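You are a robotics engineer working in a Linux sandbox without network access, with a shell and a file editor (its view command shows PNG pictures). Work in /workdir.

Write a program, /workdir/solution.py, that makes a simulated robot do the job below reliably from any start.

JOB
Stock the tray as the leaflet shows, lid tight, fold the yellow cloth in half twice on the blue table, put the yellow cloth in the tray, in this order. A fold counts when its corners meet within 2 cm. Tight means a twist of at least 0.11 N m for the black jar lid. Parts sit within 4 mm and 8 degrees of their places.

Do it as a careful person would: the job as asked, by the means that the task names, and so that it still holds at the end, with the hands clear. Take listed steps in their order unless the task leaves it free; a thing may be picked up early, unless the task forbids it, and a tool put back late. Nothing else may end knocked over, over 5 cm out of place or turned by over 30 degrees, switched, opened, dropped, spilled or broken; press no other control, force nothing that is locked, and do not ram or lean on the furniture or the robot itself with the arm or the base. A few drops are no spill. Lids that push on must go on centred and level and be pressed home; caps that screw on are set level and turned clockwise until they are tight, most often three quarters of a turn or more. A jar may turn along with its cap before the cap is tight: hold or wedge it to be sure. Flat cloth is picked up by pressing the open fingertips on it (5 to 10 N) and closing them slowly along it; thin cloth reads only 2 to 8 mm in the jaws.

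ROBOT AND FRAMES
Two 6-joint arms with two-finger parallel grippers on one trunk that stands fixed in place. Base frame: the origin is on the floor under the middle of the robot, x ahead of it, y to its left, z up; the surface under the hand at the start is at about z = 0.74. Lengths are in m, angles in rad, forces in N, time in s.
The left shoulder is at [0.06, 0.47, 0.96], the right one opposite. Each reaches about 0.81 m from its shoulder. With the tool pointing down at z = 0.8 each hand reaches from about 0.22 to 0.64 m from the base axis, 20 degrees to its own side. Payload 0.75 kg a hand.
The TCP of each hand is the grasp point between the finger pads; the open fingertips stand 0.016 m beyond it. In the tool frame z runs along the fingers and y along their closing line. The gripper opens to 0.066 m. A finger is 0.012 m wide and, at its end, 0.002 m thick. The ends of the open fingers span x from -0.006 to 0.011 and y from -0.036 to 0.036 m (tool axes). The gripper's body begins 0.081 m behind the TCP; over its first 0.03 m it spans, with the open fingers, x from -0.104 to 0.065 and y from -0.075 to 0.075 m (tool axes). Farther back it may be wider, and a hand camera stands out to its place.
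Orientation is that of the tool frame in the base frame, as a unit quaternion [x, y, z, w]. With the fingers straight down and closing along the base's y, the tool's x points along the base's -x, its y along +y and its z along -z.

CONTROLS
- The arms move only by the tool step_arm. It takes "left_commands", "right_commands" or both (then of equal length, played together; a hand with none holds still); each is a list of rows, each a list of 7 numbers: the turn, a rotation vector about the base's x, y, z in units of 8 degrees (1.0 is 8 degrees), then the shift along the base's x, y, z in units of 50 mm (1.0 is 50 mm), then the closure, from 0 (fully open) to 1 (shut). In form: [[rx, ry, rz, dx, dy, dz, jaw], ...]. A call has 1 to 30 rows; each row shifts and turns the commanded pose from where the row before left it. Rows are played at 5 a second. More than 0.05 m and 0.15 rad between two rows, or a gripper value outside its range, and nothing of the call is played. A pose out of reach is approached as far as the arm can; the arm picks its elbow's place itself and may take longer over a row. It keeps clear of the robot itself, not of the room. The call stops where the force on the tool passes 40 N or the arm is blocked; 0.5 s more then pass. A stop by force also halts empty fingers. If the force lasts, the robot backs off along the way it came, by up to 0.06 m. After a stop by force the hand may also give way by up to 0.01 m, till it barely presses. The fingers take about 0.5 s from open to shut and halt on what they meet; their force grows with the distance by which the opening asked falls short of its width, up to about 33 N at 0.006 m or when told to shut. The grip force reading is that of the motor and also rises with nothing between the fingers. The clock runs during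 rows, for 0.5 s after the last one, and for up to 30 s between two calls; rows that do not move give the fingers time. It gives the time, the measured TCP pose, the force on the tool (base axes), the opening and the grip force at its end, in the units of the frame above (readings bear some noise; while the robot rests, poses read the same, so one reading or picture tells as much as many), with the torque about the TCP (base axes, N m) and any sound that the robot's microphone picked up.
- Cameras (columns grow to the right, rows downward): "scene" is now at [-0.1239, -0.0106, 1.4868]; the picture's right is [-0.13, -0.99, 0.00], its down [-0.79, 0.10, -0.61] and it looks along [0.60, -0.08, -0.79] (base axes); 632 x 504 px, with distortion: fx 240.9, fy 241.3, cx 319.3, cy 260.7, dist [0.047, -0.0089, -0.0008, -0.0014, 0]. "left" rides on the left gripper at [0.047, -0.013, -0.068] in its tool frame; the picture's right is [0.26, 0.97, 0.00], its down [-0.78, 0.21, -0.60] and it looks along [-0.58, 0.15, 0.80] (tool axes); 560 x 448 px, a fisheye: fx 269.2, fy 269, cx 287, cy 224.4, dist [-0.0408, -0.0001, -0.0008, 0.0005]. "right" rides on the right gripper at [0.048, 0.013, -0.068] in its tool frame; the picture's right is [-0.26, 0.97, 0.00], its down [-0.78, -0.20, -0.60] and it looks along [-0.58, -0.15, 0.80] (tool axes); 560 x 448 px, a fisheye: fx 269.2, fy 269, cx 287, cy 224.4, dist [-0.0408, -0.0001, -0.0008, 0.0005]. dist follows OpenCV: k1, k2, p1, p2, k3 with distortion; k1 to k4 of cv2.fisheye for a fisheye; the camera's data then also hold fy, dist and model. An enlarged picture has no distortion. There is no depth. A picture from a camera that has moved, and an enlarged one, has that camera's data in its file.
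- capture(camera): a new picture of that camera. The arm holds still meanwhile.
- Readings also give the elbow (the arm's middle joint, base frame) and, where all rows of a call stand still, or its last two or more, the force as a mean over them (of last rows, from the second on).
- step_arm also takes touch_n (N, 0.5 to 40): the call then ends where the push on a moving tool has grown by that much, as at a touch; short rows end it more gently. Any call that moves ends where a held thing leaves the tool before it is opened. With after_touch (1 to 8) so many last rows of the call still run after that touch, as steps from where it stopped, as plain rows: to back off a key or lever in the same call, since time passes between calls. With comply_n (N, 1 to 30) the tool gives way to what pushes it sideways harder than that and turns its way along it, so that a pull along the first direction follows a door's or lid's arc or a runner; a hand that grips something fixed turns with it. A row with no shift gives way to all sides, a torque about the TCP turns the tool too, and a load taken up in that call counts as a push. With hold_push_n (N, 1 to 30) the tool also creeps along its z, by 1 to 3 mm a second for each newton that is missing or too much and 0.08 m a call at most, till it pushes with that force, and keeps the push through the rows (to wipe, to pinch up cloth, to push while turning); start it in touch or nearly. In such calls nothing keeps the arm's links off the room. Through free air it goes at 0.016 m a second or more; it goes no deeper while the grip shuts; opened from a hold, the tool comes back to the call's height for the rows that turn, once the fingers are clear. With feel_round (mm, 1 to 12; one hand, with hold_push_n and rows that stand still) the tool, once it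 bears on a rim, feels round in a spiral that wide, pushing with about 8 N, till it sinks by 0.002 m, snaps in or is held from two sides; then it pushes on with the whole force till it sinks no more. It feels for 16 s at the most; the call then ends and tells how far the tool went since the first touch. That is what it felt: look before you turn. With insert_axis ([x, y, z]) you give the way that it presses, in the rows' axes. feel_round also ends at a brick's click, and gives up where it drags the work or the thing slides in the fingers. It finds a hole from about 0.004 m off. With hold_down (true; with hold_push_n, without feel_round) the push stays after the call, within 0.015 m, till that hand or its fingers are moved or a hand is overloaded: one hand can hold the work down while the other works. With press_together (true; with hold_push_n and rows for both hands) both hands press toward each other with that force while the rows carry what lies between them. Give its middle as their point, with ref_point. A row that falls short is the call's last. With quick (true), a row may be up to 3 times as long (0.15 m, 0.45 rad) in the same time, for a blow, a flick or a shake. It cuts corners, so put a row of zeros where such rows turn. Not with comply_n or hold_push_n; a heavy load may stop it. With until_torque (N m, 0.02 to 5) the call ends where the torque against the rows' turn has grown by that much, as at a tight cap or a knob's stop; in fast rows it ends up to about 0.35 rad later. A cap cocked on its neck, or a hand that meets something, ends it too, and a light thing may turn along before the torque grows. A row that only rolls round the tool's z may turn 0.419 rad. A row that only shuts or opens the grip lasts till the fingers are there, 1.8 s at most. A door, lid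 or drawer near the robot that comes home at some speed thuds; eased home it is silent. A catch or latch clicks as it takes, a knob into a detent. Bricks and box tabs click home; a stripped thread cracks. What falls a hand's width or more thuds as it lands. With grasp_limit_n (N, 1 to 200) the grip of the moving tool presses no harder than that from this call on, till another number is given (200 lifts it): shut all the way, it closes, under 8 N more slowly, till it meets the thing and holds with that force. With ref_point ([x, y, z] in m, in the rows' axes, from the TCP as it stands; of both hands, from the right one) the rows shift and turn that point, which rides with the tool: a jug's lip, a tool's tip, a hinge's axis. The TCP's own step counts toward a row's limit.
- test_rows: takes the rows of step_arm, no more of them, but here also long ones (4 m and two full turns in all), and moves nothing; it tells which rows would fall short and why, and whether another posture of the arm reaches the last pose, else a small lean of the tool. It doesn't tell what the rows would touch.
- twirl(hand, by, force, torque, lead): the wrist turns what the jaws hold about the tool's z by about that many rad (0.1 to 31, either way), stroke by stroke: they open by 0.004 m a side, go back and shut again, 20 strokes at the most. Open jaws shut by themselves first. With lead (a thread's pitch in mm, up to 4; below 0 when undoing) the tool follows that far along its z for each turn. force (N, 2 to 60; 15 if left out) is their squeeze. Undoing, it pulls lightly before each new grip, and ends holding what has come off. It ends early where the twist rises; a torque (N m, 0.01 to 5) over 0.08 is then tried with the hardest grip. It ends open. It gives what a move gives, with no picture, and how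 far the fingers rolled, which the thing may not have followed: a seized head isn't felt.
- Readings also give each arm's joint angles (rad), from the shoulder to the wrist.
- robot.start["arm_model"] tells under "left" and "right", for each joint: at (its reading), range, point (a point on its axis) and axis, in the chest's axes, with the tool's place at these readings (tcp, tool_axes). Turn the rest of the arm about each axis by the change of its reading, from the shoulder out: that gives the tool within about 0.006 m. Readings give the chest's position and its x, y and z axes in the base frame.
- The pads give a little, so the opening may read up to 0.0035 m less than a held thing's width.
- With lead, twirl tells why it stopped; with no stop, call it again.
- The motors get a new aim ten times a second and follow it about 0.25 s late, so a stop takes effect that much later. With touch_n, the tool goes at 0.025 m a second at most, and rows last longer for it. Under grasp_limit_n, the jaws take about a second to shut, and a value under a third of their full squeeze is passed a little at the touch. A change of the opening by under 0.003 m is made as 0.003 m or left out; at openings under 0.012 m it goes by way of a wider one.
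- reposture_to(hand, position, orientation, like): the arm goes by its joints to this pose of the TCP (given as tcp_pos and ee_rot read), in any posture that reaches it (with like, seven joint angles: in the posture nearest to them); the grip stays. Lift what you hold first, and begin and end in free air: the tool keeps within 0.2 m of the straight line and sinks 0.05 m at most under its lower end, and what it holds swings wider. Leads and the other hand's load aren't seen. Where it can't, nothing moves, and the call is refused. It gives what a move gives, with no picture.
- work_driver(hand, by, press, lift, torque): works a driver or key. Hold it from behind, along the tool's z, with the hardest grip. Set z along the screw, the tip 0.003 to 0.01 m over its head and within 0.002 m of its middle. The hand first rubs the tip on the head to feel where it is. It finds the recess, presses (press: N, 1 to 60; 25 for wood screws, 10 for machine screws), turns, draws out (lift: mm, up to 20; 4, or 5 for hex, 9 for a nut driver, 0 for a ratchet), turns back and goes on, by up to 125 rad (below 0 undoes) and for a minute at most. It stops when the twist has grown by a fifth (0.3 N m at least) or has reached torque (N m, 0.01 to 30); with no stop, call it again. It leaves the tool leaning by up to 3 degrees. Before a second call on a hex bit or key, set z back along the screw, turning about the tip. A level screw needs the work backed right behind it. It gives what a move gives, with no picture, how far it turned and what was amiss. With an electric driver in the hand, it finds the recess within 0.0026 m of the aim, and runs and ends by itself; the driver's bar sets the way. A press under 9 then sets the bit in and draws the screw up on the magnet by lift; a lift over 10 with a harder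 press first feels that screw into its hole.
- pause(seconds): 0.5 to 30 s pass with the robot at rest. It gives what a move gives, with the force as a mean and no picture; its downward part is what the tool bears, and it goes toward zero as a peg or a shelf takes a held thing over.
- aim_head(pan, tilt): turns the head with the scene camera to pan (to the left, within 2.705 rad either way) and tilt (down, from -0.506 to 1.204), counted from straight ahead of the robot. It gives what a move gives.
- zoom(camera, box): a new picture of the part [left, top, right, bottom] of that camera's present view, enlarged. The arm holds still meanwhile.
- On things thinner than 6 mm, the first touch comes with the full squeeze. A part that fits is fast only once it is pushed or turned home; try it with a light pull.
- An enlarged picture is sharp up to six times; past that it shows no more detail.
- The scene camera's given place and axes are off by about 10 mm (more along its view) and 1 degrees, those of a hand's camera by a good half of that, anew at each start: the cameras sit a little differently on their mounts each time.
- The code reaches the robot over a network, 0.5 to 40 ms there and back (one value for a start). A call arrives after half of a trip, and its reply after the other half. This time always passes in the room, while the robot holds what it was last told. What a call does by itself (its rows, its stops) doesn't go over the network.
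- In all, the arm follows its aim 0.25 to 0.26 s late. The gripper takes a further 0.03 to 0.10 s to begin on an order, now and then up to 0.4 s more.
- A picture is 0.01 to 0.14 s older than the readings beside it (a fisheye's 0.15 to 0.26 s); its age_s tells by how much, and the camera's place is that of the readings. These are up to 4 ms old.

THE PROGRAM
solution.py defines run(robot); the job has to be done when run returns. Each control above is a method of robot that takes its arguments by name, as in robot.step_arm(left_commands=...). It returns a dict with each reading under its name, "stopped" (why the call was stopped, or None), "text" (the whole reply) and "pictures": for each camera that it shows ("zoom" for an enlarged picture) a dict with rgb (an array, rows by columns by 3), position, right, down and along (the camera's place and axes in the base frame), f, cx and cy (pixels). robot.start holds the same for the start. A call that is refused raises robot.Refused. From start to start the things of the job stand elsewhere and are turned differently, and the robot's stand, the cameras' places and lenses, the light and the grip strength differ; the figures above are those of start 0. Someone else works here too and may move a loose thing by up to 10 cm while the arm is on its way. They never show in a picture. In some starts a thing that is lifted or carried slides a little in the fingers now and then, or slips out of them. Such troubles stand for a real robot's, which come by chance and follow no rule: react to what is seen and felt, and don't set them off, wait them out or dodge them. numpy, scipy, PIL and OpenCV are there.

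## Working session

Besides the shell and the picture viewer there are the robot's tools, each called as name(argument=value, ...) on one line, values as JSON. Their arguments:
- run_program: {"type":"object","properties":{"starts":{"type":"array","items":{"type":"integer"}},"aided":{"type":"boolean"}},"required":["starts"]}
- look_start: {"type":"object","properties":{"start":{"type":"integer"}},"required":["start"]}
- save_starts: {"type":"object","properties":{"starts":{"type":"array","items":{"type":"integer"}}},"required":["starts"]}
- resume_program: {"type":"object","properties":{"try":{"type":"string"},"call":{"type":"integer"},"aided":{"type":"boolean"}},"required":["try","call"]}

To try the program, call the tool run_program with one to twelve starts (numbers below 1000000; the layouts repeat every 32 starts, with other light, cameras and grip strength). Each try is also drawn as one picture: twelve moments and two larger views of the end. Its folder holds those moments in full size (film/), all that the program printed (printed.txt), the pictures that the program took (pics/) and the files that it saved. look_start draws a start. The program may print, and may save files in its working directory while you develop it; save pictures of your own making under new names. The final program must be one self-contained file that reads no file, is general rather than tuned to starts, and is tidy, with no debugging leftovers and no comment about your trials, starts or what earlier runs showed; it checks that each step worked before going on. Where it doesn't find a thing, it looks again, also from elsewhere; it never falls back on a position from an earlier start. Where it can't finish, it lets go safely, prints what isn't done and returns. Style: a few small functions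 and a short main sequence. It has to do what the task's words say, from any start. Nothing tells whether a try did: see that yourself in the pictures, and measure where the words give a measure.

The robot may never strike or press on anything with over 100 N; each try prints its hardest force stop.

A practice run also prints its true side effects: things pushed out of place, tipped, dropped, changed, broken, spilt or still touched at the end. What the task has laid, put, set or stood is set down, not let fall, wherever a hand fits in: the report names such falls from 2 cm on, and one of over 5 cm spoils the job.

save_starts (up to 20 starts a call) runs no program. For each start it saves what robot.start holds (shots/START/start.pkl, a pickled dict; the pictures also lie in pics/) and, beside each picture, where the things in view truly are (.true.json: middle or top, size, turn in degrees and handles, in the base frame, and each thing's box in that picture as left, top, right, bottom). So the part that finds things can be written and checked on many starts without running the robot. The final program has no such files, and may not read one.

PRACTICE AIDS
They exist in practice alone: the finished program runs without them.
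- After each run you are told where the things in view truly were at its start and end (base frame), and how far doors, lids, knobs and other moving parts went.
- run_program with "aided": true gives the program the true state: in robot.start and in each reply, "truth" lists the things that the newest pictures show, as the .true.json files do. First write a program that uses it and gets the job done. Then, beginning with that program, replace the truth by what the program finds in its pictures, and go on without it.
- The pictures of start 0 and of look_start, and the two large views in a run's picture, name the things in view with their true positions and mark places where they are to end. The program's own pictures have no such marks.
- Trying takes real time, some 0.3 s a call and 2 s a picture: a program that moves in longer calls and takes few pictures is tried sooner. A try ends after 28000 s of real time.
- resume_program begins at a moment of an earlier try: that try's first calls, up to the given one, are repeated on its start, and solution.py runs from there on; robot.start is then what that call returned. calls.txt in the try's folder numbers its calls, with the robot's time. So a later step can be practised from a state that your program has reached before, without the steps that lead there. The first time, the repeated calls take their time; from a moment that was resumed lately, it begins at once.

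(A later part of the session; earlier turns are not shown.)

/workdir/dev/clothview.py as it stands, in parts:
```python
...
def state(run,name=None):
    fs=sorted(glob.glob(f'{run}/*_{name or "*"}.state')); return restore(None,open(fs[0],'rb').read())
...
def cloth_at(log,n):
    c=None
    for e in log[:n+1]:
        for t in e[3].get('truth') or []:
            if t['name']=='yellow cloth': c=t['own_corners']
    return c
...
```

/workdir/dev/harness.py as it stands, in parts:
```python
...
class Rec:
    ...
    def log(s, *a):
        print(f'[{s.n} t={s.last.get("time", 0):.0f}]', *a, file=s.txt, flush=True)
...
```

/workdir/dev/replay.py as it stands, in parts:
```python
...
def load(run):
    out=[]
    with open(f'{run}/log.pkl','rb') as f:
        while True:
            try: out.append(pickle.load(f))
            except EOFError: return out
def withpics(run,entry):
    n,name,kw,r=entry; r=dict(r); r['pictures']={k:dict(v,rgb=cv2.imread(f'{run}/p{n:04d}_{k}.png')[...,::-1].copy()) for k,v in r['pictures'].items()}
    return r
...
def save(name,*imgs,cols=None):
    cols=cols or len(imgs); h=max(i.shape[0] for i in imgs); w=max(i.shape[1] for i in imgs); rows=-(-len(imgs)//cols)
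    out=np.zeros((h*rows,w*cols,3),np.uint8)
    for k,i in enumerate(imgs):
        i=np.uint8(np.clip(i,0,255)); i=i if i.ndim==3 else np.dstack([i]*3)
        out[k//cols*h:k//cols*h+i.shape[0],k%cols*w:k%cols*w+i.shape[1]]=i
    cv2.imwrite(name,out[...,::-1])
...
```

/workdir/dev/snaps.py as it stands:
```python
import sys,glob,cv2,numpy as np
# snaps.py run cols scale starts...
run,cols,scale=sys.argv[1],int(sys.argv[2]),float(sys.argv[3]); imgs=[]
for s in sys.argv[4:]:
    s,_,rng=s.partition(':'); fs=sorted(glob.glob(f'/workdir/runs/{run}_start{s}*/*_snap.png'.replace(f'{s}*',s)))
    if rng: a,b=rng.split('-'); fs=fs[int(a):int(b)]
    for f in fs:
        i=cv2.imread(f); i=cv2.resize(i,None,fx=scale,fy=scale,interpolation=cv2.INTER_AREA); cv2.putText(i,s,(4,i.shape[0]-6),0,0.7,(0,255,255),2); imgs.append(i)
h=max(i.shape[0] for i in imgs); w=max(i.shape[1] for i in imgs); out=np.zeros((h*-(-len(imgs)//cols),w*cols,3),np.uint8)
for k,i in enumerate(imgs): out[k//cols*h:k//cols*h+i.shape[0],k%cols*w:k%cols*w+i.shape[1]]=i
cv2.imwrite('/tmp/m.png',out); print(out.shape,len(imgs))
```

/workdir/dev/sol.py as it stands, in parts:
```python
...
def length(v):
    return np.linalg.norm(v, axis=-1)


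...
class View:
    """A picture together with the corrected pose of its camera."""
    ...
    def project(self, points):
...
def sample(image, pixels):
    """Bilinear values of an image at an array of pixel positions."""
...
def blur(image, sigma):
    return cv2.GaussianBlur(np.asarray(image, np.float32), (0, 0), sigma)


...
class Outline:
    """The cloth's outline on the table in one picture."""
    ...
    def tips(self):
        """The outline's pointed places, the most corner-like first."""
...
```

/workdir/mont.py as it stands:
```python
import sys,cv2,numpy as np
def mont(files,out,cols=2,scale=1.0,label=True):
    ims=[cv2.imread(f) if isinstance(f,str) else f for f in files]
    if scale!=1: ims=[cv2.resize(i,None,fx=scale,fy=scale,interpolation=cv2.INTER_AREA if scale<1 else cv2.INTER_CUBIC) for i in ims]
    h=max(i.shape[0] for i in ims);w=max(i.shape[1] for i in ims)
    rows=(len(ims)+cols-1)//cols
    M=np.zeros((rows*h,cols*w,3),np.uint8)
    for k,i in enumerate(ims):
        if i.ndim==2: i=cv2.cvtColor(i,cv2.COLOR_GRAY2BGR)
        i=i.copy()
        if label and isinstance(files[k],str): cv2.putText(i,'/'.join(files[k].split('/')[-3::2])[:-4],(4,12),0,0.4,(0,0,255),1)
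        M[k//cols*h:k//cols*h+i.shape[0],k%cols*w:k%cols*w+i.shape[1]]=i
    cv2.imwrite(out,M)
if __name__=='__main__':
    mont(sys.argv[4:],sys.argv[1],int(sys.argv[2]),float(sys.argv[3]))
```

run_program(starts=[0,1,2,3,5,8,18,22], aided=true)

```text
start 0: the program ran to its end; ended at 440 s after 251 calls; force stops 0; side effects: trial jar on the floor; trial spray on the floor; trial roller on the floor; picture: runs/015_start0/film.png
truly, at the start (base frame, m): white tester jar middle [0.428, 0.024, 0.766], turned -115.0 degrees; tester spray middle [0.358, 0.119, 0.779], turned 15.0 degrees; orange roll-on middle [0.615, 0.052, 0.775], turned -66.0 degrees; massage stick middle [0.475, -0.083, 0.749], turned -88.0 degrees; black jar lid middle [0.501, 0.01, 0.747], turned -99.0 degrees; yellow cloth middle [0.541, 0.269, 0.758], its own corners [[0.503, 0.198, 0.741], [0.442, 0.336, 0.742], [0.588, 0.251, 0.767], [0.619, 0.146, 0.741]], 29% lying open; blue table top [0.546, 0.018, 0.74], turned 90.0 degrees; tray top [0.416, -0.282, 0.746], turned -90.0 degrees; wooden tray middle [0.45, -0.282, 0.755], turned -90.0 degrees; red coupling middle [0.516, 0.572, 0.748], turned 90.0 degrees
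truly, at the end (base frame, m): orange roll-on middle [-0.069, 0.292, 0.01], turned -143.0 degrees; massage stick middle [-0.002, -0.177, 0.055], turned -78.0 degrees; yellow cloth middle [0.397, 0.099, 0.749], its own corners [[0.422, 0.07, 0.742], [0.389, -0.082, 0.751], [0.332, 0.068, 0.741], [0.367, 0.219, 0.741]], 41% lying open; blue table top [0.546, 0.018, 0.74], turned 90.0 degrees; tray top [0.416, -0.282, 0.746], turned -90.0 degrees; wooden tray middle [0.45, -0.282, 0.755], turned -90.0 degrees; red coupling middle [0.516, 0.572, 0.748], turned 90.0 degrees; tray leaflet middle [0.736, -0.2, 0.873], turned -89.0 degrees
truly, parts that move: gift box inner wall turns from 90 (shut) to 0 (open) degrees: -0 at the start, -0 to -0 on the way, -0 at the end; gift box right front ear turns from 90 (shut) to 0 (open) degrees: -0 at the start, -0 to -0 on the way, -0 at the end; gift box wall top turns from 90 (shut) to 0 (open) degrees: -0 at the start, -0 to -0 on the way, -0 at the end; gift box front wall turns from 90 (shut) to 0 (open) degrees: -0 at the start, -0 to -0 on the way, -0 at the end
the cloth could not be spread out

start 1: the program ran to its end; ended at 401 s after 244 calls; force stops 0; side effects: trial jar on the floor; trial lid on the floor; trial stick on the floor; trial spray on the floor; trial roller broken; picture: runs/015_start1/film.png
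truly, at the start (base frame, m): white tester jar middle [0.428, 0.22, 0.766], turned 163.0 degrees; tester spray middle [0.39, 0.119, 0.779], turned -48.0 degrees; orange roll-on middle [0.472, 0.031, 0.775], turned -25.0 degrees; massage stick middle [0.454, -0.083, 0.749], turned -62.0 degrees; black jar lid middle [0.347, 0.009, 0.747], turned 91.0 degrees; yellow cloth middle [0.548, 0.353, 0.757], its own corners [[0.504, 0.285, 0.741], [0.478, 0.408, 0.769], [0.589, 0.332, 0.768], [0.615, 0.229, 0.742]], 28% lying open; blue table top [0.546, 0.018, 0.74], turned 90.0 degrees; tray top [0.416, -0.282, 0.746], turned -90.0 degrees; wooden tray middle [0.45, -0.282, 0.755], turned -90.0 degrees
truly, at the end (base frame, m): white tester jar middle [0.589, 0.45, 0.022], turned 134.0 degrees; tester spray middle [0.233, 0.337, 0.015], turned 102.0 degrees; orange roll-on middle [-8.448, 3.441, -59.966], turned -24.0 degrees; massage stick middle [0.081, -0.661, 0.01], turned -174.0 degrees; yellow cloth middle [0.491, 0.031, 0.745], its own corners [[0.305, 0.097, 0.741], [0.557, 0.141, 0.742], [0.507, -0.067, 0.745], [0.427, -0.15, 0.754]], 73% lying open; blue table top [0.546, 0.018, 0.74], turned 90.0 degrees; tray top [0.416, -0.282, 0.746], turned -90.0 degrees; tray leaflet middle [0.729, -0.145, 0.873], turned -92.0 degrees; spray carton middle [0.346, -0.56, 0.756], turned -6.0 degrees; yellow plug middle [0.624, 0.573, 0.746], turned 90.0 degrees; red coupling middle [0.516, 0.572, 0.748], turned 90.0 degrees
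truly, parts that move: gift box inner wall turns from 90 (shut) to 0 (open) degrees: -0 at the start, -0 to -0 on the way, -0 at the end; gift box right front ear turns from 90 (shut) to 0 (open) degrees: -0 at the start, -0 to -0 on the way, -0 at the end; gift box wall top turns from 90 (shut) to 0 (open) degrees: -0 at the start, -0 to -0 on the way, -0 at the end; gift box front wall turns from 90 (shut) to 0 (open) degrees: -0 at the start, -0 to -0 on the way, -0 at the end
the cloth could not be spread out

start 2: the program ran to its end; ended at 350 s after 217 calls; force stops 0; side effects: trial jar on the floor; trial lid on the floor; trial stick on the floor; trial spray on the floor; trial roller broken; picture: runs/015_start2/film.png
truly, at the start (base frame, m): white tester jar middle [0.544, 0.084, 0.766], turned 114.0 degrees; tester spray middle [0.508, 0.185, 0.779], turned 75.0 degrees; orange roll-on middle [0.28, 0.043, 0.775], turned -27.0 degrees; massage stick middle [0.412, -0.047, 0.749], turned -74.0 degrees; black jar lid middle [0.459, 0.07, 0.747], turned -119.0 degrees; yellow cloth middle [0.57, 0.298, 0.758], its own corners [[0.517, 0.238, 0.741], [0.494, 0.38, 0.742], [0.631, 0.268, 0.755], [0.627, 0.163, 0.741]], 28% lying open; blue table top [0.546, 0.018, 0.74], turned 90.0 degrees; tray top [0.416, -0.282, 0.746], turned -90.0 degrees; wooden tray middle [0.45, -0.282, 0.755], turned -90.0 degrees; tray leaflet middle [0.746, -0.186, 0.873], turned -91.0 degrees
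truly, at the end (base frame, m): orange roll-on middle [-8.45, 3.449, -59.965], turned -27.0 degrees; yellow cloth middle [0.506, 0.058, 0.751], its own corners [[0.364, -0.038, 0.741], [0.49, 0.222, 0.755], [0.477, 0.16, 0.741], [0.569, -0.1, 0.761]], 46% lying open; blue table top [0.546, 0.018, 0.74], turned 90.0 degrees; tray top [0.416, -0.282, 0.746], turned -90.0 degrees; spray carton middle [0.346, -0.56, 0.756], turned -6.0 degrees; soap middle [0.461, -0.56, 0.75], turned -6.0 degrees; wooden tray middle [0.45, -0.282, 0.755], turned -90.0 degrees; gift box inner wall middle [0.446, -0.673, 0.741], turned to -0.0 degrees (shut 90.0, open 0.0); balm tin middle [0.551, -0.565, 0.749], turned -90.0 degrees; gift box right front ear middle [0.325, -0.726, 0.741], turned to -0.0 degrees (shut 90.0, open 0.0); tray leaflet middle [0.746, -0.186, 0.873], turned -91.0 degrees; gift box wall top middle [0.446, -0.7, 0.741], turned to -0.0 degrees (shut 90.0, open 0.0); red coupling middle [0.516, 0.572, 0.748], turned 90.0 degrees; yellow plug middle [0.624, 0.573, 0.746], turned 90.0 degrees
truly, parts that move: gift box inner wall turns from 90 (shut) to 0 (open) degrees: -0 at the start, -0 to -0 on the way, -0 at the end; gift box right front ear turns from 90 (shut) to 0 (open) degrees: -0 at the start, -0 to -0 on the way, -0 at the end; gift box wall top turns from 90 (shut) to 0 (open) degrees: -0 at the start, -0 to -0 on the way, -0 at the end; gift box front wall turns from 90 (shut) to 0 (open) degrees: -0 at the start, -0 to -0 on the way, -0 at the end
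the cloth could not be spread out

start 3: the program ran to its end; ended at 339 s after 211 calls; force stops 0; side effects: trial jar on the floor; trial lid on the floor; trial spray on the floor; trial roller on the floor; picture: runs/015_start3/film.png
truly, at the start (base frame, m): white tester jar middle [0.498, 0.133, 0.766], turned 73.0 degrees; tester spray middle [0.442, 0.022, 0.779], turned -59.0 degrees; orange roll-on middle [0.492, -0.109, 0.775], turned 145.0 degrees; massage stick middle [0.376, -0.092, 0.749], turned -107.0 degrees; black jar lid middle [0.315, 0.026, 0.747], turned -125.0 degrees; yellow cloth middle [0.529, 0.352, 0.758], its own corners [[0.484, 0.29, 0.741], [0.429, 0.433, 0.753], [0.563, 0.338, 0.778], [0.616, 0.258, 0.743]], 29% lying open; blue table top [0.546, 0.018, 0.74], turned 90.0 degrees; tray top [0.416, -0.282, 0.746], turned -90.0 degrees; wooden tray middle [0.45, -0.282, 0.755], turned -90.0 degrees; tray leaflet middle [0.739, -0.124, 0.873], turned -89.0 degrees
truly, at the end (base frame, m): tester spray middle [0.551, 0.342, 0.015], turned -44.0 degrees; orange roll-on middle [0.211, -0.176, 0.01], turned -155.0 degrees; massage stick middle [0.125, -0.135, 0.055], turned 91.0 degrees; yellow cloth middle [0.478, 0.025, 0.747], its own corners [[0.49, 0.149, 0.755], [0.427, 0.151, 0.741], [0.333, -0.109, 0.741], [0.54, -0.117, 0.742]], 62% lying open; blue table top [0.546, 0.018, 0.74], turned 90.0 degrees; tray top [0.416, -0.282, 0.746], turned -90.0 degrees; spray carton middle [0.346, -0.56, 0.756], turned -6.0 degrees; tray leaflet middle [0.739, -0.124, 0.873], turned -89.0 degrees; soap middle [0.461, -0.56, 0.75], turned -6.0 degrees; wooden tray middle [0.45, -0.282, 0.755], turned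 -90.0 degrees; gift box inner wall middle [0.446, -0.673, 0.741], turned to -0.0 degrees (shut 90.0, open 0.0); balm tin middle [0.551, -0.565, 0.749], turned -90.0 degrees; gift box right front ear middle [0.325, -0.726, 0.741], turned to -0.0 degrees (shut 90.0, open 0.0); gift box wall top middle [0.446, -0.7, 0.741], turned to -0.0 degrees (shut 90.0, open 0.0); red coupling middle [0.516, 0.572, 0.748], turned 90.0 degrees; yellow plug middle [0.624, 0.573, 0.746], turned 90.0 degrees
truly, parts that move: gift box inner wall turns from 90 (shut) to 0 (open) degrees: -0 at the start, -0 to -0 on the way, -0 at the end; gift box right front ear turns from 90 (shut) to 0 (open) degrees: -0 at the start, -0 to -0 on the way, -0 at the end; gift box wall top turns from 90 (shut) to 0 (open) degrees: -0 at the start, -0 to -0 on the way, -0 at the end; gift box front wall turns from 90 (shut) to 0 (open) degrees: -0 at the start, -0 to -0 on the way, -0 at the end
the cloth could not be spread out

start 5: the program ran to its end; ended at 483 s after 286 calls; force stops 0; side effects: trial lid on the floor; trial stick on the floor; trial spray on the floor; trial roller broken; picture: runs/015_start5/film.png
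truly, at the start (base frame, m): white tester jar middle [0.507, 0.015, 0.766], turned 103.0 degrees; tester spray middle [0.508, 0.206, 0.779], turned -122.0 degrees; orange roll-on middle [0.418, -0.022, 0.775], turned 173.0 degrees; massage stick middle [0.405, 0.033, 0.749], turned -100.0 degrees; black jar lid middle [0.341, 0.144, 0.747], turned -74.0 degrees; yellow cloth middle [0.585, 0.425, 0.758], its own corners [[0.574, 0.35, 0.741], [0.493, 0.452, 0.766], [0.609, 0.419, 0.78], [0.707, 0.349, 0.742]], 26% lying open; blue table top [0.546, 0.118, 0.74], turned 90.0 degrees; tray top [0.416, -0.182, 0.746], turned -90.0 degrees; wooden tray middle [0.45, -0.182, 0.755], turned -90.0 degrees; red coupling middle [0.516, 0.672, 0.748], turned 90.0 degrees
truly, at the end (base frame, m): white tester jar middle [0.052, 0.181, 0.068], turned 83.0 degrees; tester spray middle [0.173, 0.36, 0.015], turned 118.0 degrees; orange roll-on middle [-8.447, 3.555, -59.965], turned 172.0 degrees; massage stick middle [0.138, 0.226, 0.01], turned 8.0 degrees; yellow cloth middle [0.388, 0.175, 0.75], its own corners [[0.357, 0.248, 0.751], [0.402, -0.002, 0.751], [0.462, 0.251, 0.756], [0.389, 0.339, 0.741]], 49% lying open; blue table top [0.546, 0.118, 0.74], turned 90.0 degrees; tray top [0.416, -0.182, 0.746], turned -90.0 degrees; wooden tray middle [0.45, -0.182, 0.755], turned -90.0 degrees; spray carton middle [0.346, -0.46, 0.756], turned -6.0 degrees; tray leaflet middle [0.74, -0.117, 0.873], turned -90.0 degrees; soap middle [0.461, -0.46, 0.75], turned -6.0 degrees; gift box right front ear middle [0.325, -0.626, 0.741], turned to -0.0 degrees (shut 90.0, open 0.0); gift box inner wall middle [0.446, -0.573, 0.741], turned to -0.0 degrees (shut 90.0, open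 0.0); gift box wall top middle [0.446, -0.6, 0.741], turned to -0.0 degrees (shut 90.0, open 0.0); gift box front wall middle [0.446, -0.628, 0.741], turned to -0.0 degrees (shut 90.0, open 0.0); balm tin middle [0.551, -0.465, 0.749], turned -90.0 degrees
truly, parts that move: gift box right front ear turns from 90 (shut) to 0 (open) degrees: -0 at the start, -0 to -0 on the way, -0 at the end; gift box inner wall turns from 90 (shut) to 0 (open) degrees: -0 at the start, -0 to -0 on the way, -0 at the end; gift box wall top turns from 90 (shut) to 0 (open) degrees: -0 at the start, -0 to -0 on the way, -0 at the end; gift box front wall turns from 90 (shut) to 0 (open) degrees: -0 at the start, -0 to -0 on the way, -0 at the end; gift box right side turns from 90 (shut) to 0 (open) degrees: 0 at the start, 0 to 0 on the way, 0 at the end
the cloth could not be spread out

start 8: the program ran to its end; ended at 510 s after 329 calls; force stops 0; side effects: trial jar on the floor; trial lid on the floor; trial stick on the floor; trial spray on the floor; trial roller broken; picture: runs/015_start8/film.png
truly, at the start (base frame, m): white tester jar middle [0.502, 0.214, 0.766], turned 130.0 degrees; tester spray middle [0.611, 0.081, 0.779], turned 102.0 degrees; orange roll-on middle [0.343, 0.042, 0.775], turned -9.0 degrees; massage stick middle [0.431, 0.026, 0.749], turned -119.0 degrees; black jar lid middle [0.538, 0.003, 0.747], turned -108.0 degrees; yellow cloth middle [0.587, 0.379, 0.758], its own corners [[0.549, 0.308, 0.741], [0.5, 0.455, 0.741], [0.642, 0.381, 0.771], [0.644, 0.257, 0.741]], 30% lying open; blue table top [0.596, 0.068, 0.74], turned 90.0 degrees; tray top [0.466, -0.232, 0.746], turned -90.0 degrees; wooden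 tray middle [0.5, -0.232, 0.755], turned -90.0 degrees
truly, at the end (base frame, m): yellow cloth middle [0.556, 0.056, 0.749], its own corners [[0.368, 0.105, 0.748], [0.598, 0.224, 0.769], [0.593, -0.061, 0.797], [0.577, -0.097, 0.744]], 57% lying open; blue table top [0.596, 0.068, 0.74], turned 90.0 degrees; tray top [0.466, -0.232, 0.746], turned -90.0 degrees; tray leaflet middle [0.794, -0.162, 0.873], turned -89.0 degrees; wooden tray middle [0.5, -0.232, 0.755], turned -90.0 degrees; yellow plug middle [0.674, 0.623, 0.746], turned 90.0 degrees; red coupling middle [0.566, 0.622, 0.748], turned 90.0 degrees
truly, parts that move: gift box right front ear turns from 90 (shut) to 0 (open) degrees: -0 at the start, -0 to -0 on the way, -0 at the end; gift box inner wall turns from 90 (shut) to 0 (open) degrees: -0 at the start, -0 to -0 on the way, -0 at the end; gift box wall top turns from 90 (shut) to 0 (open) degrees: -0 at the start, -0 to -0 on the way, -0 at the end; gift box front wall turns from 90 (shut) to 0 (open) degrees: -0 at the start, -0 to -0 on the way, -0 at the end
the cloth could not be spread out

start 18: the program ran to its end; ended at 482 s after 285 calls; force stops 0; side effects: trial jar on the floor; trial lid on the floor; trial stick on the floor; trial spray on the floor; trial roller broken; picture: runs/015_start18/film.png
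truly, at the start (base frame, m): white tester jar middle [0.57, 0.025, 0.766], turned -174.0 degrees; tester spray middle [0.495, -0.16, 0.779], turned -116.0 degrees; orange roll-on middle [0.379, -0.088, 0.775], turned 86.0 degrees; massage stick middle [0.412, -0.151, 0.749], turned -123.0 degrees; black jar lid middle [0.521, -0.062, 0.747], turned -28.0 degrees; yellow cloth middle [0.515, 0.242, 0.757], its own corners [[0.45, 0.182, 0.741], [0.457, 0.339, 0.743], [0.566, 0.229, 0.756], [0.565, 0.132, 0.741]], 29% lying open; blue table top [0.546, -0.032, 0.74], turned 90.0 degrees; tray top [0.416, -0.332, 0.746], turned -90.0 degrees
truly, at the end (base frame, m): white tester jar middle [-0.038, 0.421, 0.022], turned 177.0 degrees; yellow cloth middle [0.429, 0.066, 0.744], its own corners [[0.586, -0.068, 0.76], [0.568, 0.175, 0.759], [0.28, 0.213, 0.741], [0.282, -0.082, 0.741]], 85% lying open; blue table top [0.546, -0.032, 0.74], turned 90.0 degrees; tray top [0.416, -0.332, 0.746], turned -90.0 degrees; wooden tray middle [0.45, -0.332, 0.755], turned -90.0 degrees; red coupling middle [0.516, 0.522, 0.748], turned 90.0 degrees
truly, parts that move: gift box inner wall turns from 90 (shut) to 0 (open) degrees: -0 at the start, -0 to -0 on the way, -0 at the end
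the cloth could not be spread out

start 22: the program ran to its end; ended at 507 s after 309 calls; force stops 0; side effects: trial jar on the floor; trial lid on the floor; trial stick on the floor; trial spray on the floor; trial roller on the floor; picture: runs/015_start22/film.png
truly, at the start (base frame, m): white tester jar middle [0.499, 0.01, 0.766], turned -136.0 degrees; tester spray middle [0.444, 0.144, 0.779], turned 176.0 degrees; orange roll-on middle [0.545, 0.153, 0.775], turned -170.0 degrees; massage stick middle [0.435, -0.09, 0.749], turned -56.0 degrees; black jar lid middle [0.576, -0.104, 0.747], turned -17.0 degrees; yellow cloth middle [0.602, 0.344, 0.757], its own corners [[0.551, 0.283, 0.741], [0.54, 0.451, 0.746], [0.644, 0.32, 0.76], [0.657, 0.205, 0.741]], 30% lying open; blue table top [0.596, 0.018, 0.74], turned 90.0 degrees; tray top [0.466, -0.282, 0.746], turned -90.0 degrees
truly, at the end (base frame, m): white tester jar middle [0.161, 0.303, 0.022], turned -162.0 degrees; tester spray middle [0.285, 0.098, 0.015], turned -146.0 degrees; orange roll-on middle [0.281, 0.055, 0.01], turned -144.0 degrees; black jar lid middle [0.21, -0.182, 0.007], turned -99.0 degrees; yellow cloth middle [0.457, 0.093, 0.751], its own corners [[0.514, 0.265, 0.744], [0.413, 0.095, 0.748], [0.442, -0.111, 0.741], [0.539, 0.125, 0.741]], 41% lying open; blue table top [0.596, 0.018, 0.74], turned 90.0 degrees; tray top [0.466, -0.282, 0.746], turned -90.0 degrees; wooden tray middle [0.5, -0.282, 0.755], turned -90.0 degrees; spray carton middle [0.396, -0.56, 0.756], turned -6.0 degrees; tray leaflet middle [0.79, -0.208, 0.873], turned -91.0 degrees; soap middle [0.511, -0.56, 0.75], turned -6.0 degrees; gift box right front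 ear middle [0.375, -0.726, 0.741], turned to -0.0 degrees (shut 90.0, open 0.0); gift box inner wall middle [0.496, -0.673, 0.741], turned to -0.0 degrees (shut 90.0, open 0.0)
truly, parts that move: gift box right front ear turns from 90 (shut) to 0 (open) degrees: -0 at the start, -0 to -0 on the way, -0 at the end; gift box inner wall turns from 90 (shut) to 0 (open) degrees: -0 at the start, -0 to -0 on the way, -0 at the end; gift box wall top turns from 90 (shut) to 0 (open) degrees: -0 at the start, -0 to -0 on the way, -0 at the end; gift box front wall turns from 90 (shut) to 0 (open) degrees: -0 at the start, -0 to -0 on the way, -0 at the end
the cloth could not be spread out
```

```bash
cd /workdir && for s in 0 18; do echo == $s; grep -E "\] (spot|pinch|pair|lay|trailing)" runs/015_start$s/log.txt | sed 's/np.float64//g; s/array//g; s/truth.*//; s/inner.*//' | cut -c1-170; done; python3 dev/snaps.py 015 6 0.5 0 18
```

```text
== 0
[77 t=117] pair inf [None, None] 0
[80 t=123] spot left [0.5032 0.1866 0.742 ] 0.8 (([1., 0., 0.]), (1.0))
[88 t=133] pinch left [0.5038 0.1867 0.742 ] -115 [ 0. -0. -1.] width 0.0031 
[95 t=148] pair inf [None, None] 0
[98 t=154] spot left [0.3   0.11  0.742] 0.9 (([-1.,  0.,  0.]), (1.3))
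[106 t=168] pinch left [0.299 0.11  0.742] -173 [ 0. -0. -1.] width 0.0029 
[113 t=184] pair inf [None, None] 0
[116 t=190] spot left [0.3279 0.0774 0.742 ] 4.7 None
[119 t=194] spot left [0.4708 0.0831 0.742 ] 5.1 (([-4., -8.,  0.]), (2.8))
[127 t=214] pinch left [0.4671 0.0751 0.742 ] 29 [ 0. -0. -1.] width 0.0029 
[134 t=230] pair inf [None, None] 0
[137 t=236] spot left [0.4257 0.0985 0.742 ] 1.9 None
[140 t=241] spot left [0.523 0.042 0.742] 1.7 None
[143 t=244] spot left [ 0.3377 -0.0649  0.742 ] 3.0 (([-1., -2.,  0.]), (4.6))
[152 t=265] pinch left [ 0.3367 -0.067   0.742 ] -156 [ 0.07 -0.16 -0.98] width 0.0026 
[159 t=282] pair 6.1 [([0.5069, 0.1852, 0.742 ]), ([ 0.427, -0.104,  0.742])] 0
[162 t=288] spot left [0.5069 0.1852 0.742 ] 0.1 (([-3., -3.,  0.]), (0.2))
[170 t=302] pinch left [0.5039 0.1819 0.742 ] 6 [ 0. -0. -1.] width 0.0018 
[174 t=309] spot right [ 0.427 -0.104  0.742] 2.1 (([-5., -1.,  0.]), (1.5))
[182 t=323] pinch right [ 0.4222 -0.1052  0.742 ] -56 [ 0.  0. -1.] width 0.0062 
[182 t=323] lay False 0.2635211940637491 0.20361527370859975
[193 t=341] pair 3.6 [([0.6044, 0.2016, 0.742 ]), ([0.34 , 0.037, 0.742])] 0
[196 t=347] spot left [0.6044 0.2016 0.742 ] 0.1 None
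[201 t=354] pair 3.9 [([0.6043, 0.2017, 0.742 ]), ([0.34 , 0.037, 0.742])] 1
[204 t=360] spot left [0.6043 0.2017 0.742 ] 0.1 None
[209 t=366] pair 4.0 [([0.6041, 0.2017, 0.742 ]), ([0.34 , 0.037, 0.742])] 2
[212 t=371] spot left [0.6041 0.2017 0.742 ] 0.2 None
[217 t=378] pair 3.5 [([0.6041, 0.2019, 0.742 ]), ([0.34 , 0.033, 0.742])] 3
[220 t=384] spot left [0.34  0.033 0.742] 0.4 (([-3.,  1.,  0.]), (0.0))
[228 t=394] pinch left [0.3369 0.0341 0.742 ] -179 [ 0. -0. -1.] width 0.002 
[235 t=411] pair 6.7 [([0.3672, 0.2719, 0.742 ]), ([ 0.3346, -0.0568,  0.742 ])] 0
[238 t=416] spot left [0.3672 0.2719 0.742 ] 0.6 (([-2., -4., -0.]), (3.5))
[246 t=430] pinch left [0.3652 0.2679 0.742 ] 98 [ 0.  0. -1.] width 0.0027 
[250 t=437] spot right [ 0.3346 -0.0568  0.742 ] 2.7 None
== 18
[79 t=118] pair inf [None, None] 0
[82 t=123] spot left [0.4546 0.1851 0.742 ] 0.1 (([ 1., -5.,  0.]), (1.8))
[90 t=138] pinch left [0.4554 0.18   0.742 ] -148 [ 0. -0. -1.] width 0.0024 
[97 t=155] pair 7.1 [([0.3038, 0.1228, 0.742 ]), ([ 0.4307, -0.1502,  0.742 ])] 0
[100 t=162] spot left [0.3038 0.1228 0.742 ] 2.0 (([-2., -4.,  0.]), (2.6))
[108 t=176] pinch left [0.3016 0.119  0.742 ] 160 [-0. -0. -1.] width 0.0033 
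[112 t=181] spot right [ 0.4307 -0.1502  0.742 ] 2.1 None
[117 t=192] pair 5.8 [([0.375, 0.175, 0.742]), ([ 0.4327, -0.1473,  0.742 ])] 1
[120 t=197] spot left [0.375 0.175 0.742] 1.9 (([-8., -3.,  0.]), (0.6))
[127 t=210] pinch left [0.3665 0.1723 0.742 ] 70 [ 0. -0. -1.] width 0.0026 
[131 t=216] spot right [ 0.4327 -0.1473  0.742 ] 1.3 None
[136 t=224] pair 4.9 [([0.3817, 0.1893, 0.742 ]), ([ 0.4322, -0.1431,  0.742 ])] 2
[139 t=229] spot left [0.3817 0.1893 0.742 ] 0.9 (([-9., -7.,  0.]), (1.3))
[147 t=239] pinch left [0.3725 0.1821 0.742 ] 67 [ 0. -0. -1.] width 0.0026 
[151 t=245] spot right [ 0.4322 -0.1431  0.742 ] 1.2 None
[156 t=252] pair 5.2 [([0.3941, 0.1983, 0.742 ]), ([ 0.4335, -0.1309,  0.742 ])] 3
[159 t=257] spot left [0.3941 0.1983 0.742 ] 2.5 None
[162 t=261] spot left [0.3048 0.1423 0.742 ] 4.7 (([ -2., -11.,   0.]), (6.6))
[170 t=271] pinch left [0.3025 0.1311 0.742 ] 159 [-0. -0. -1.] width 0.0035 
[177 t=289] pair 8.2 [([0.453 , 0.1175, 0.742 ]), ([ 0.3324, -0.0923,  0.742 ])] 0
[180 t=295] spot left [0.453  0.1175 0.742 ] 0.3 (([-6., -2.,  0.]), (0.4))
[188 t=305] pinch left [0.4474 0.1159 0.742 ] 92 [ 0.  0. -1.] width 0.0018 
[192 t=311] spot right [ 0.3324 -0.0923  0.742 ] 3.2 None
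[197 t=322] pair 10.1 [([0.454, 0.138, 0.742]), ([ 0.3321, -0.0929,  0.742 ])] 1
[200 t=328] spot left [0.454 0.138 0.742] 2.8 (([-5., -1.,  0.]), (0.5))
[207 t=338] pinch left [0.4494 0.1366 0.742 ] 83 [ 0. -0. -1.] width 0.0022 
[214 t=354] pair 7.8 [([0.3227, 0.0906, 0.742 ]), ([ 0.4069, -0.1666,  0.742 ])] 0
[217 t=361] spot left [0.3227 0.0906 0.742 ] 0.4 (([ 2., -2.,  0.]), (0.0))
[225 t=376] pinch left [0.3249 0.089  0.742 ] 139 [-0. -0. -1.] width 0.002 
[229 t=382] spot right [ 0.4069 -0.1666  0.742 ] 2.4 (([-8.,  3., -0.]), (1.5))
[237 t=397] pinch right [ 0.3989 -0.1636  0.742 ] -82 [ 0.  0. -1.] width 0.0022 
[237 t=397] lay False 0.20307459860052207 0.25208884474087273
[243 t=406] trailing [(([0.3089, 0.2126, 0.742 ]), (0.2), 6), (([ 0.3006, -0.106 ,  0.742 ]), (0.7), 0)] 1
[249 t=419] pair 2.6 [([0.3138, 0.2132, 0.742 ]), ([ 0.3051, -0.105 ,  0.742 ])] 0
[252 t=425] spot left [0.3138 0.2132 0.742 ] 0.4 (([-1., -4.,  0.]), (0.4))
[260 t=434] pinch left [0.3125 0.2089 0.742 ] 128 [ 0.  0. -1.] width 0.0018 
[264 t=442] spot right [ 0.3051 -0.105   0.742 ] 0.7 None
[269 t=451] pair 4.9 [([0.297, 0.221, 0.742]), ([ 0.288, -0.084,  0.742])] 1
[272 t=458] spot left [0.297 0.221 0.742] 2.0 (([ 0., -2.,  0.]), (0.2))
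[280 t=472] pinch left [0.2975 0.2193 0.742 ] 143 [-0. -0. -1.] width 0.0022 
[284 t=479] spot right [ 0.288 -0.084  0.742] 0.7 None
(1008, 1896, 3) 24
```

View /tmp/m.png

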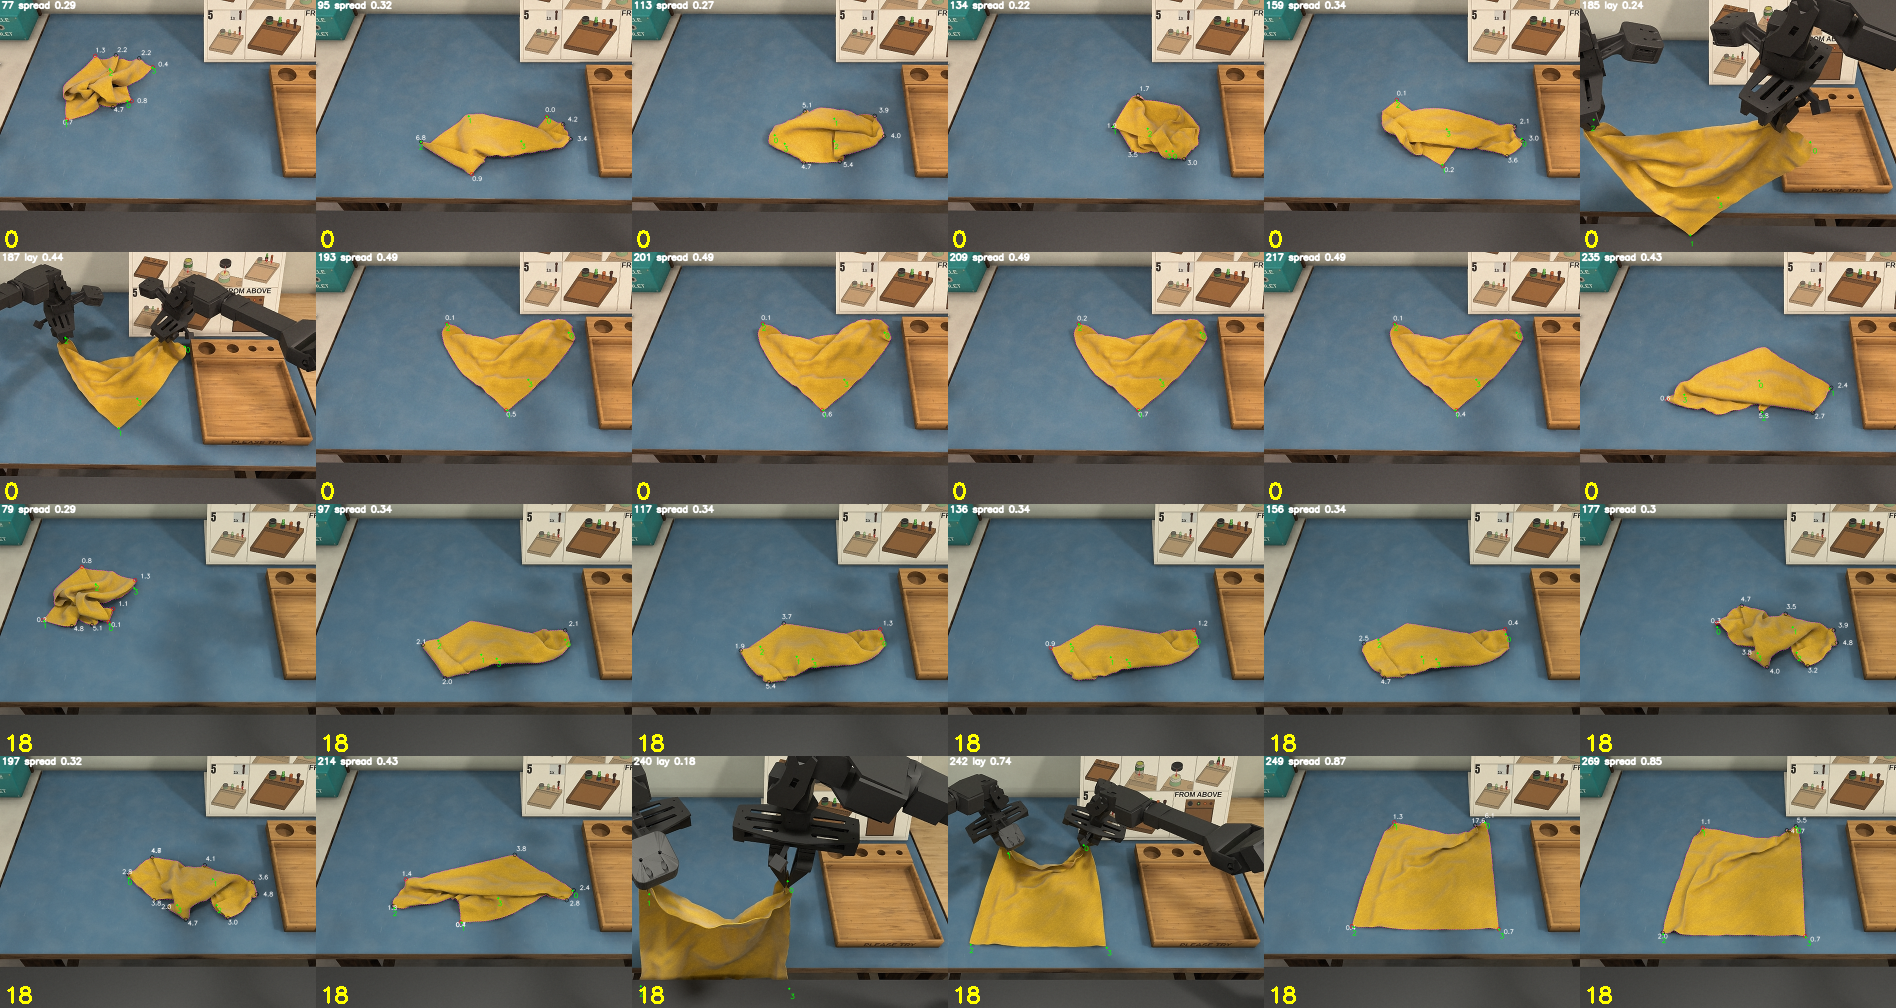

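```bash
cd /workdir && ls runs/015_start0/p019*; python3 mont.py /tmp/m.png 3 0.8 runs/015_start0/p0196_left.png runs/015_start0/p0250_right.png runs/015_start18/p0112_right.png runs/015_start18/p0264_right.png runs/015_start18/p0284_right.png runs/015_start18/p0252_left.png; for s in 1 2 3 5 8 22; do echo == $s; grep -E "\] (spot|pair|lay|trailing)" runs/015_start$s/log.txt | sed 's/np.float64//g; s/array//g; s/truth.*//; s/inner.*//' | awk '{ if ($3=="spot") printf "%s:%s ", $4, ($NF=="None"?"X":"ok"); else if ($3=="pair") printf "\n%s pair %s ",$1,$4; else if ($3=="lay") printf "LAY %s %.3f ",$4,$5; else printf "trail %s",$NF}'; echo; done; grep "snap spread" runs/015_start0/log.txt | sed -n 6p | cut -c1-150
```

```text
runs/015_start0/p0192_zoom.png
runs/015_start0/p0193_zoom.png
runs/015_start0/p0196_left.png
== 1

[78 pair inf left:X left:ok 
[99 pair 3.3 left:ok right:ok LAY True 0.272 trail 0
[135 pair 4.3 left:X 
[143 pair 4.3 left:X 
[151 pair 4.6 left:X 
[159 pair 4.3 left:ok 
[178 pair 8.8 left:ok right:ok LAY False 0.219 trail 0
[212 pair 9.2 left:ok right:X 
[232 pair 4.3 left:X 
[240 pair 4.0 left:X 
== 2

[78 pair inf left:ok 
[96 pair 8.6 left:X 
[104 pair 8.9 left:X 
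[112 pair 8.6 left:X 
[120 pair 8.9 left:X left:ok 
[141 pair 5.3 left:ok right:ok LAY False 0.254 trail 0
[175 pair 6.2 left:X 
[183 pair 6.0 left:X 
[191 pair 6.1 left:X 
[199 pair 6.0 left:ok left:X left:X 
== 3

[80 pair inf left:ok 
[97 pair 8.6 left:ok right:ok LAY False 0.228 trail 0
[131 pair 7.7 left:X 
[139 pair 7.4 left:X 
[147 pair 7.6 left:X 
[155 pair 7.6 left:ok left:X 
[173 pair 6.9 left:X 
[181 pair 7.2 left:X 
[189 pair 7.0 left:X 
[197 pair 6.9 left:ok left:X 
== 5

[78 pair inf left:X left:ok 
[99 pair 7.0 left:ok right:X 
[119 pair 6.6 left:ok right:ok LAY False 0.217 trail 1
[154 pair 3.7 left:ok right:X 
[173 pair 4.0 left:ok right:X 
[194 pair 4.3 left:ok right:X 
[214 pair 4.0 left:ok 
[231 pair 9.5 left:ok right:X 
[251 pair 7.8 left:ok right:X 
[271 pair 10.3 left:ok 
== 8

[77 pair inf left:ok 
[95 pair 4.0 left:ok right:ok LAY True 0.272 
[128 pair 4.7 left:ok right:X 
[148 pair 4.1 left:ok right:ok 
[176 pair 5.3 left:ok right:ok LAY False 0.240 trail 0
[211 pair inf left:ok 
[229 pair 4.3 left:ok right:ok LAY False 0.266 
[262 pair 10.9 left:ok 
[280 pair inf left:ok 
[298 pair 5.5 left:ok right:ok LAY False 0.257 trail 0
== 22

[77 pair inf left:ok 
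[95 pair inf left:ok 
[113 pair inf left:ok 
[132 pair inf left:ok 
[150 pair 7.7 left:ok 
[166 pair 8.6 left:ok right:ok LAY False 0.230 trail 0
[201 pair 7.2 left:ok right:ok LAY False 0.239 trail 0
[236 pair 7.8 left:ok right:X 
[256 pair 6.8 left:ok right:ok LAY False 0.254 trail 0
[291 pair inf left:X left:ok 
[193 t=341] snap spread ([[0.574, -0.12, 0.741], [0.339, 0.035, 0.743], [0.568, 0.193, 0.777], [0.423, -0.013, 0.741]], 0.49) [('left', array([0.296, 
```

View /tmp/m.png

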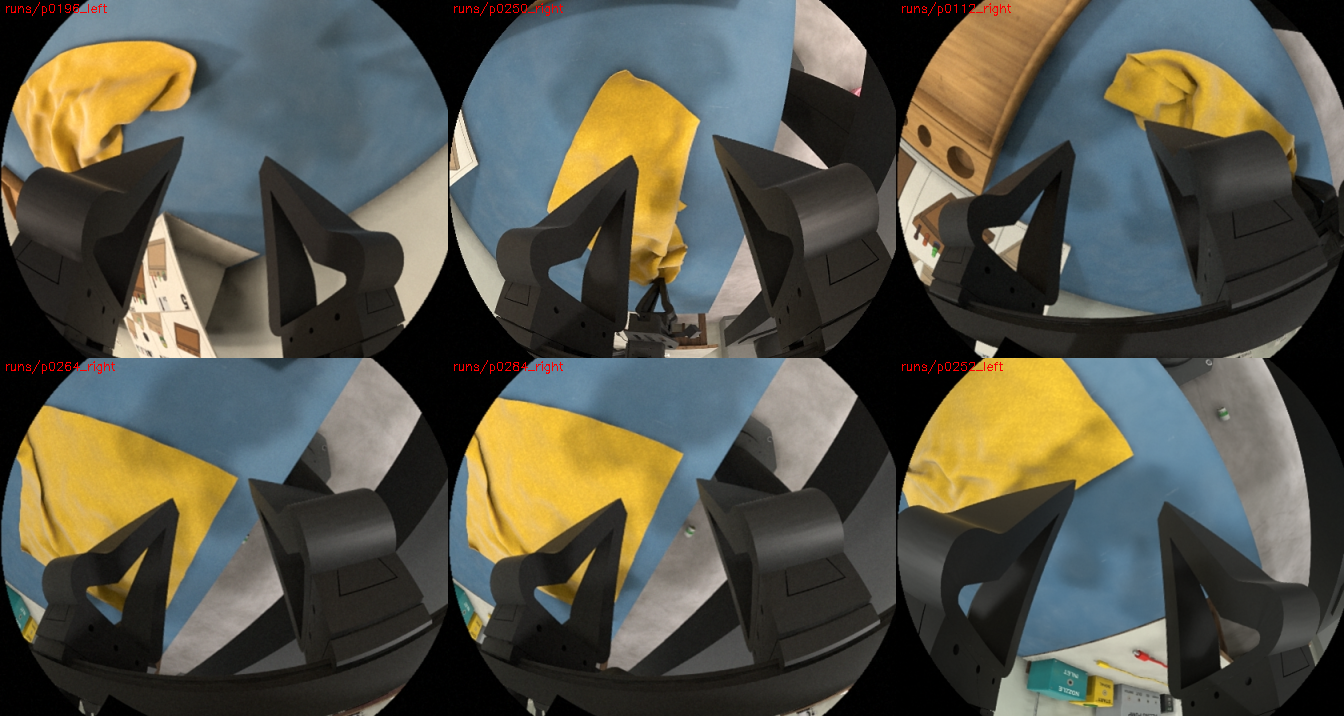

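```bash
cd /workdir && cat > dev/tipdata.py <<'E'
from clothview import *
import sys
data=[]
for run in sorted(glob.glob('runs/01[45]_start*')):
    b=state(run,'clear'); log=load(run)
    for f in sorted(glob.glob(run+'/*_snap.png')):
        n=int(f.split('/')[-1][:4]); e=log[n-1]
        if e[1]!='zoom' or log[n-2][3].get('left_tcp_pos',[0,0,1])[2]<0.9 and 'anchor' not in open(run+'/log.txt').read().split(f'[{n} t=')[1][:30]: continue
        v=View(withpics(run,e)['pictures']['zoom'],b.correction)
        try: o=Outline(b,v)
        except Trouble: continue
        c=np.array(cloth_at(log,n))
        for t in o.tips():
            if t.doubt>2.5: continue
            d=length(c[:,:2]-t.at[:2]); k=d.argmin()
            u=np.arange(0.004,0.036,0.001); g=t.at+u[:,None,None]*t.sides[0]+u[None,:,None]*t.sides[1]
            a=np.log(blur(sample(v.rgb,v.project(g))[...,:2].sum(-1),1.5)); gr=np.hypot(*np.gradient(a))
            img=np.uint8(np.clip(sample(v.rgb,v.project(t.at+np.arange(-0.02,0.06,0.001)[:,None,None]*t.sides[0]+np.arange(-0.02,0.06,0.001)[None,:,None]*t.sides[1])),0,255))
            data.append((t.doubt,d[k],c[k,2]-0.74,np.percentile(gr,95),a.std(),img,run,n))
pickle.dump(data,open('/tmp/tips.pkl','wb')); print(len(data))
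E
python3 dev/tipdata.py; cat > dev/t.py <<'E'
from clothview import *
d=pickle.load(open('/tmp/tips.pkl','rb'))
seen=set(); u=[]
for x in d:
    k=(x[6],round(x[1],3),round(x[2],3))
    if k not in seen: seen.add(k); u.append(x)
u.sort(key=lambda x:x[0]+x[3]*60)
imgs=[]
for x in u[:200]:
    i=x[5].copy(); good=x[1]<0.012 and x[2]<0.008
    cv2.putText(i,f'{x[0]:.1f} {x[3]*1000:.0f}',(1,10),0,0.38,(255,255,255),1); cv2.rectangle(i,(0,0),(79,79),(0,255,0) if good else (255,0,0),2); imgs.append(i)
save('/tmp/m.png',*imgs,cols=20); print(len(u))
E
python3 dev/t.py
```

```text
355
262
```

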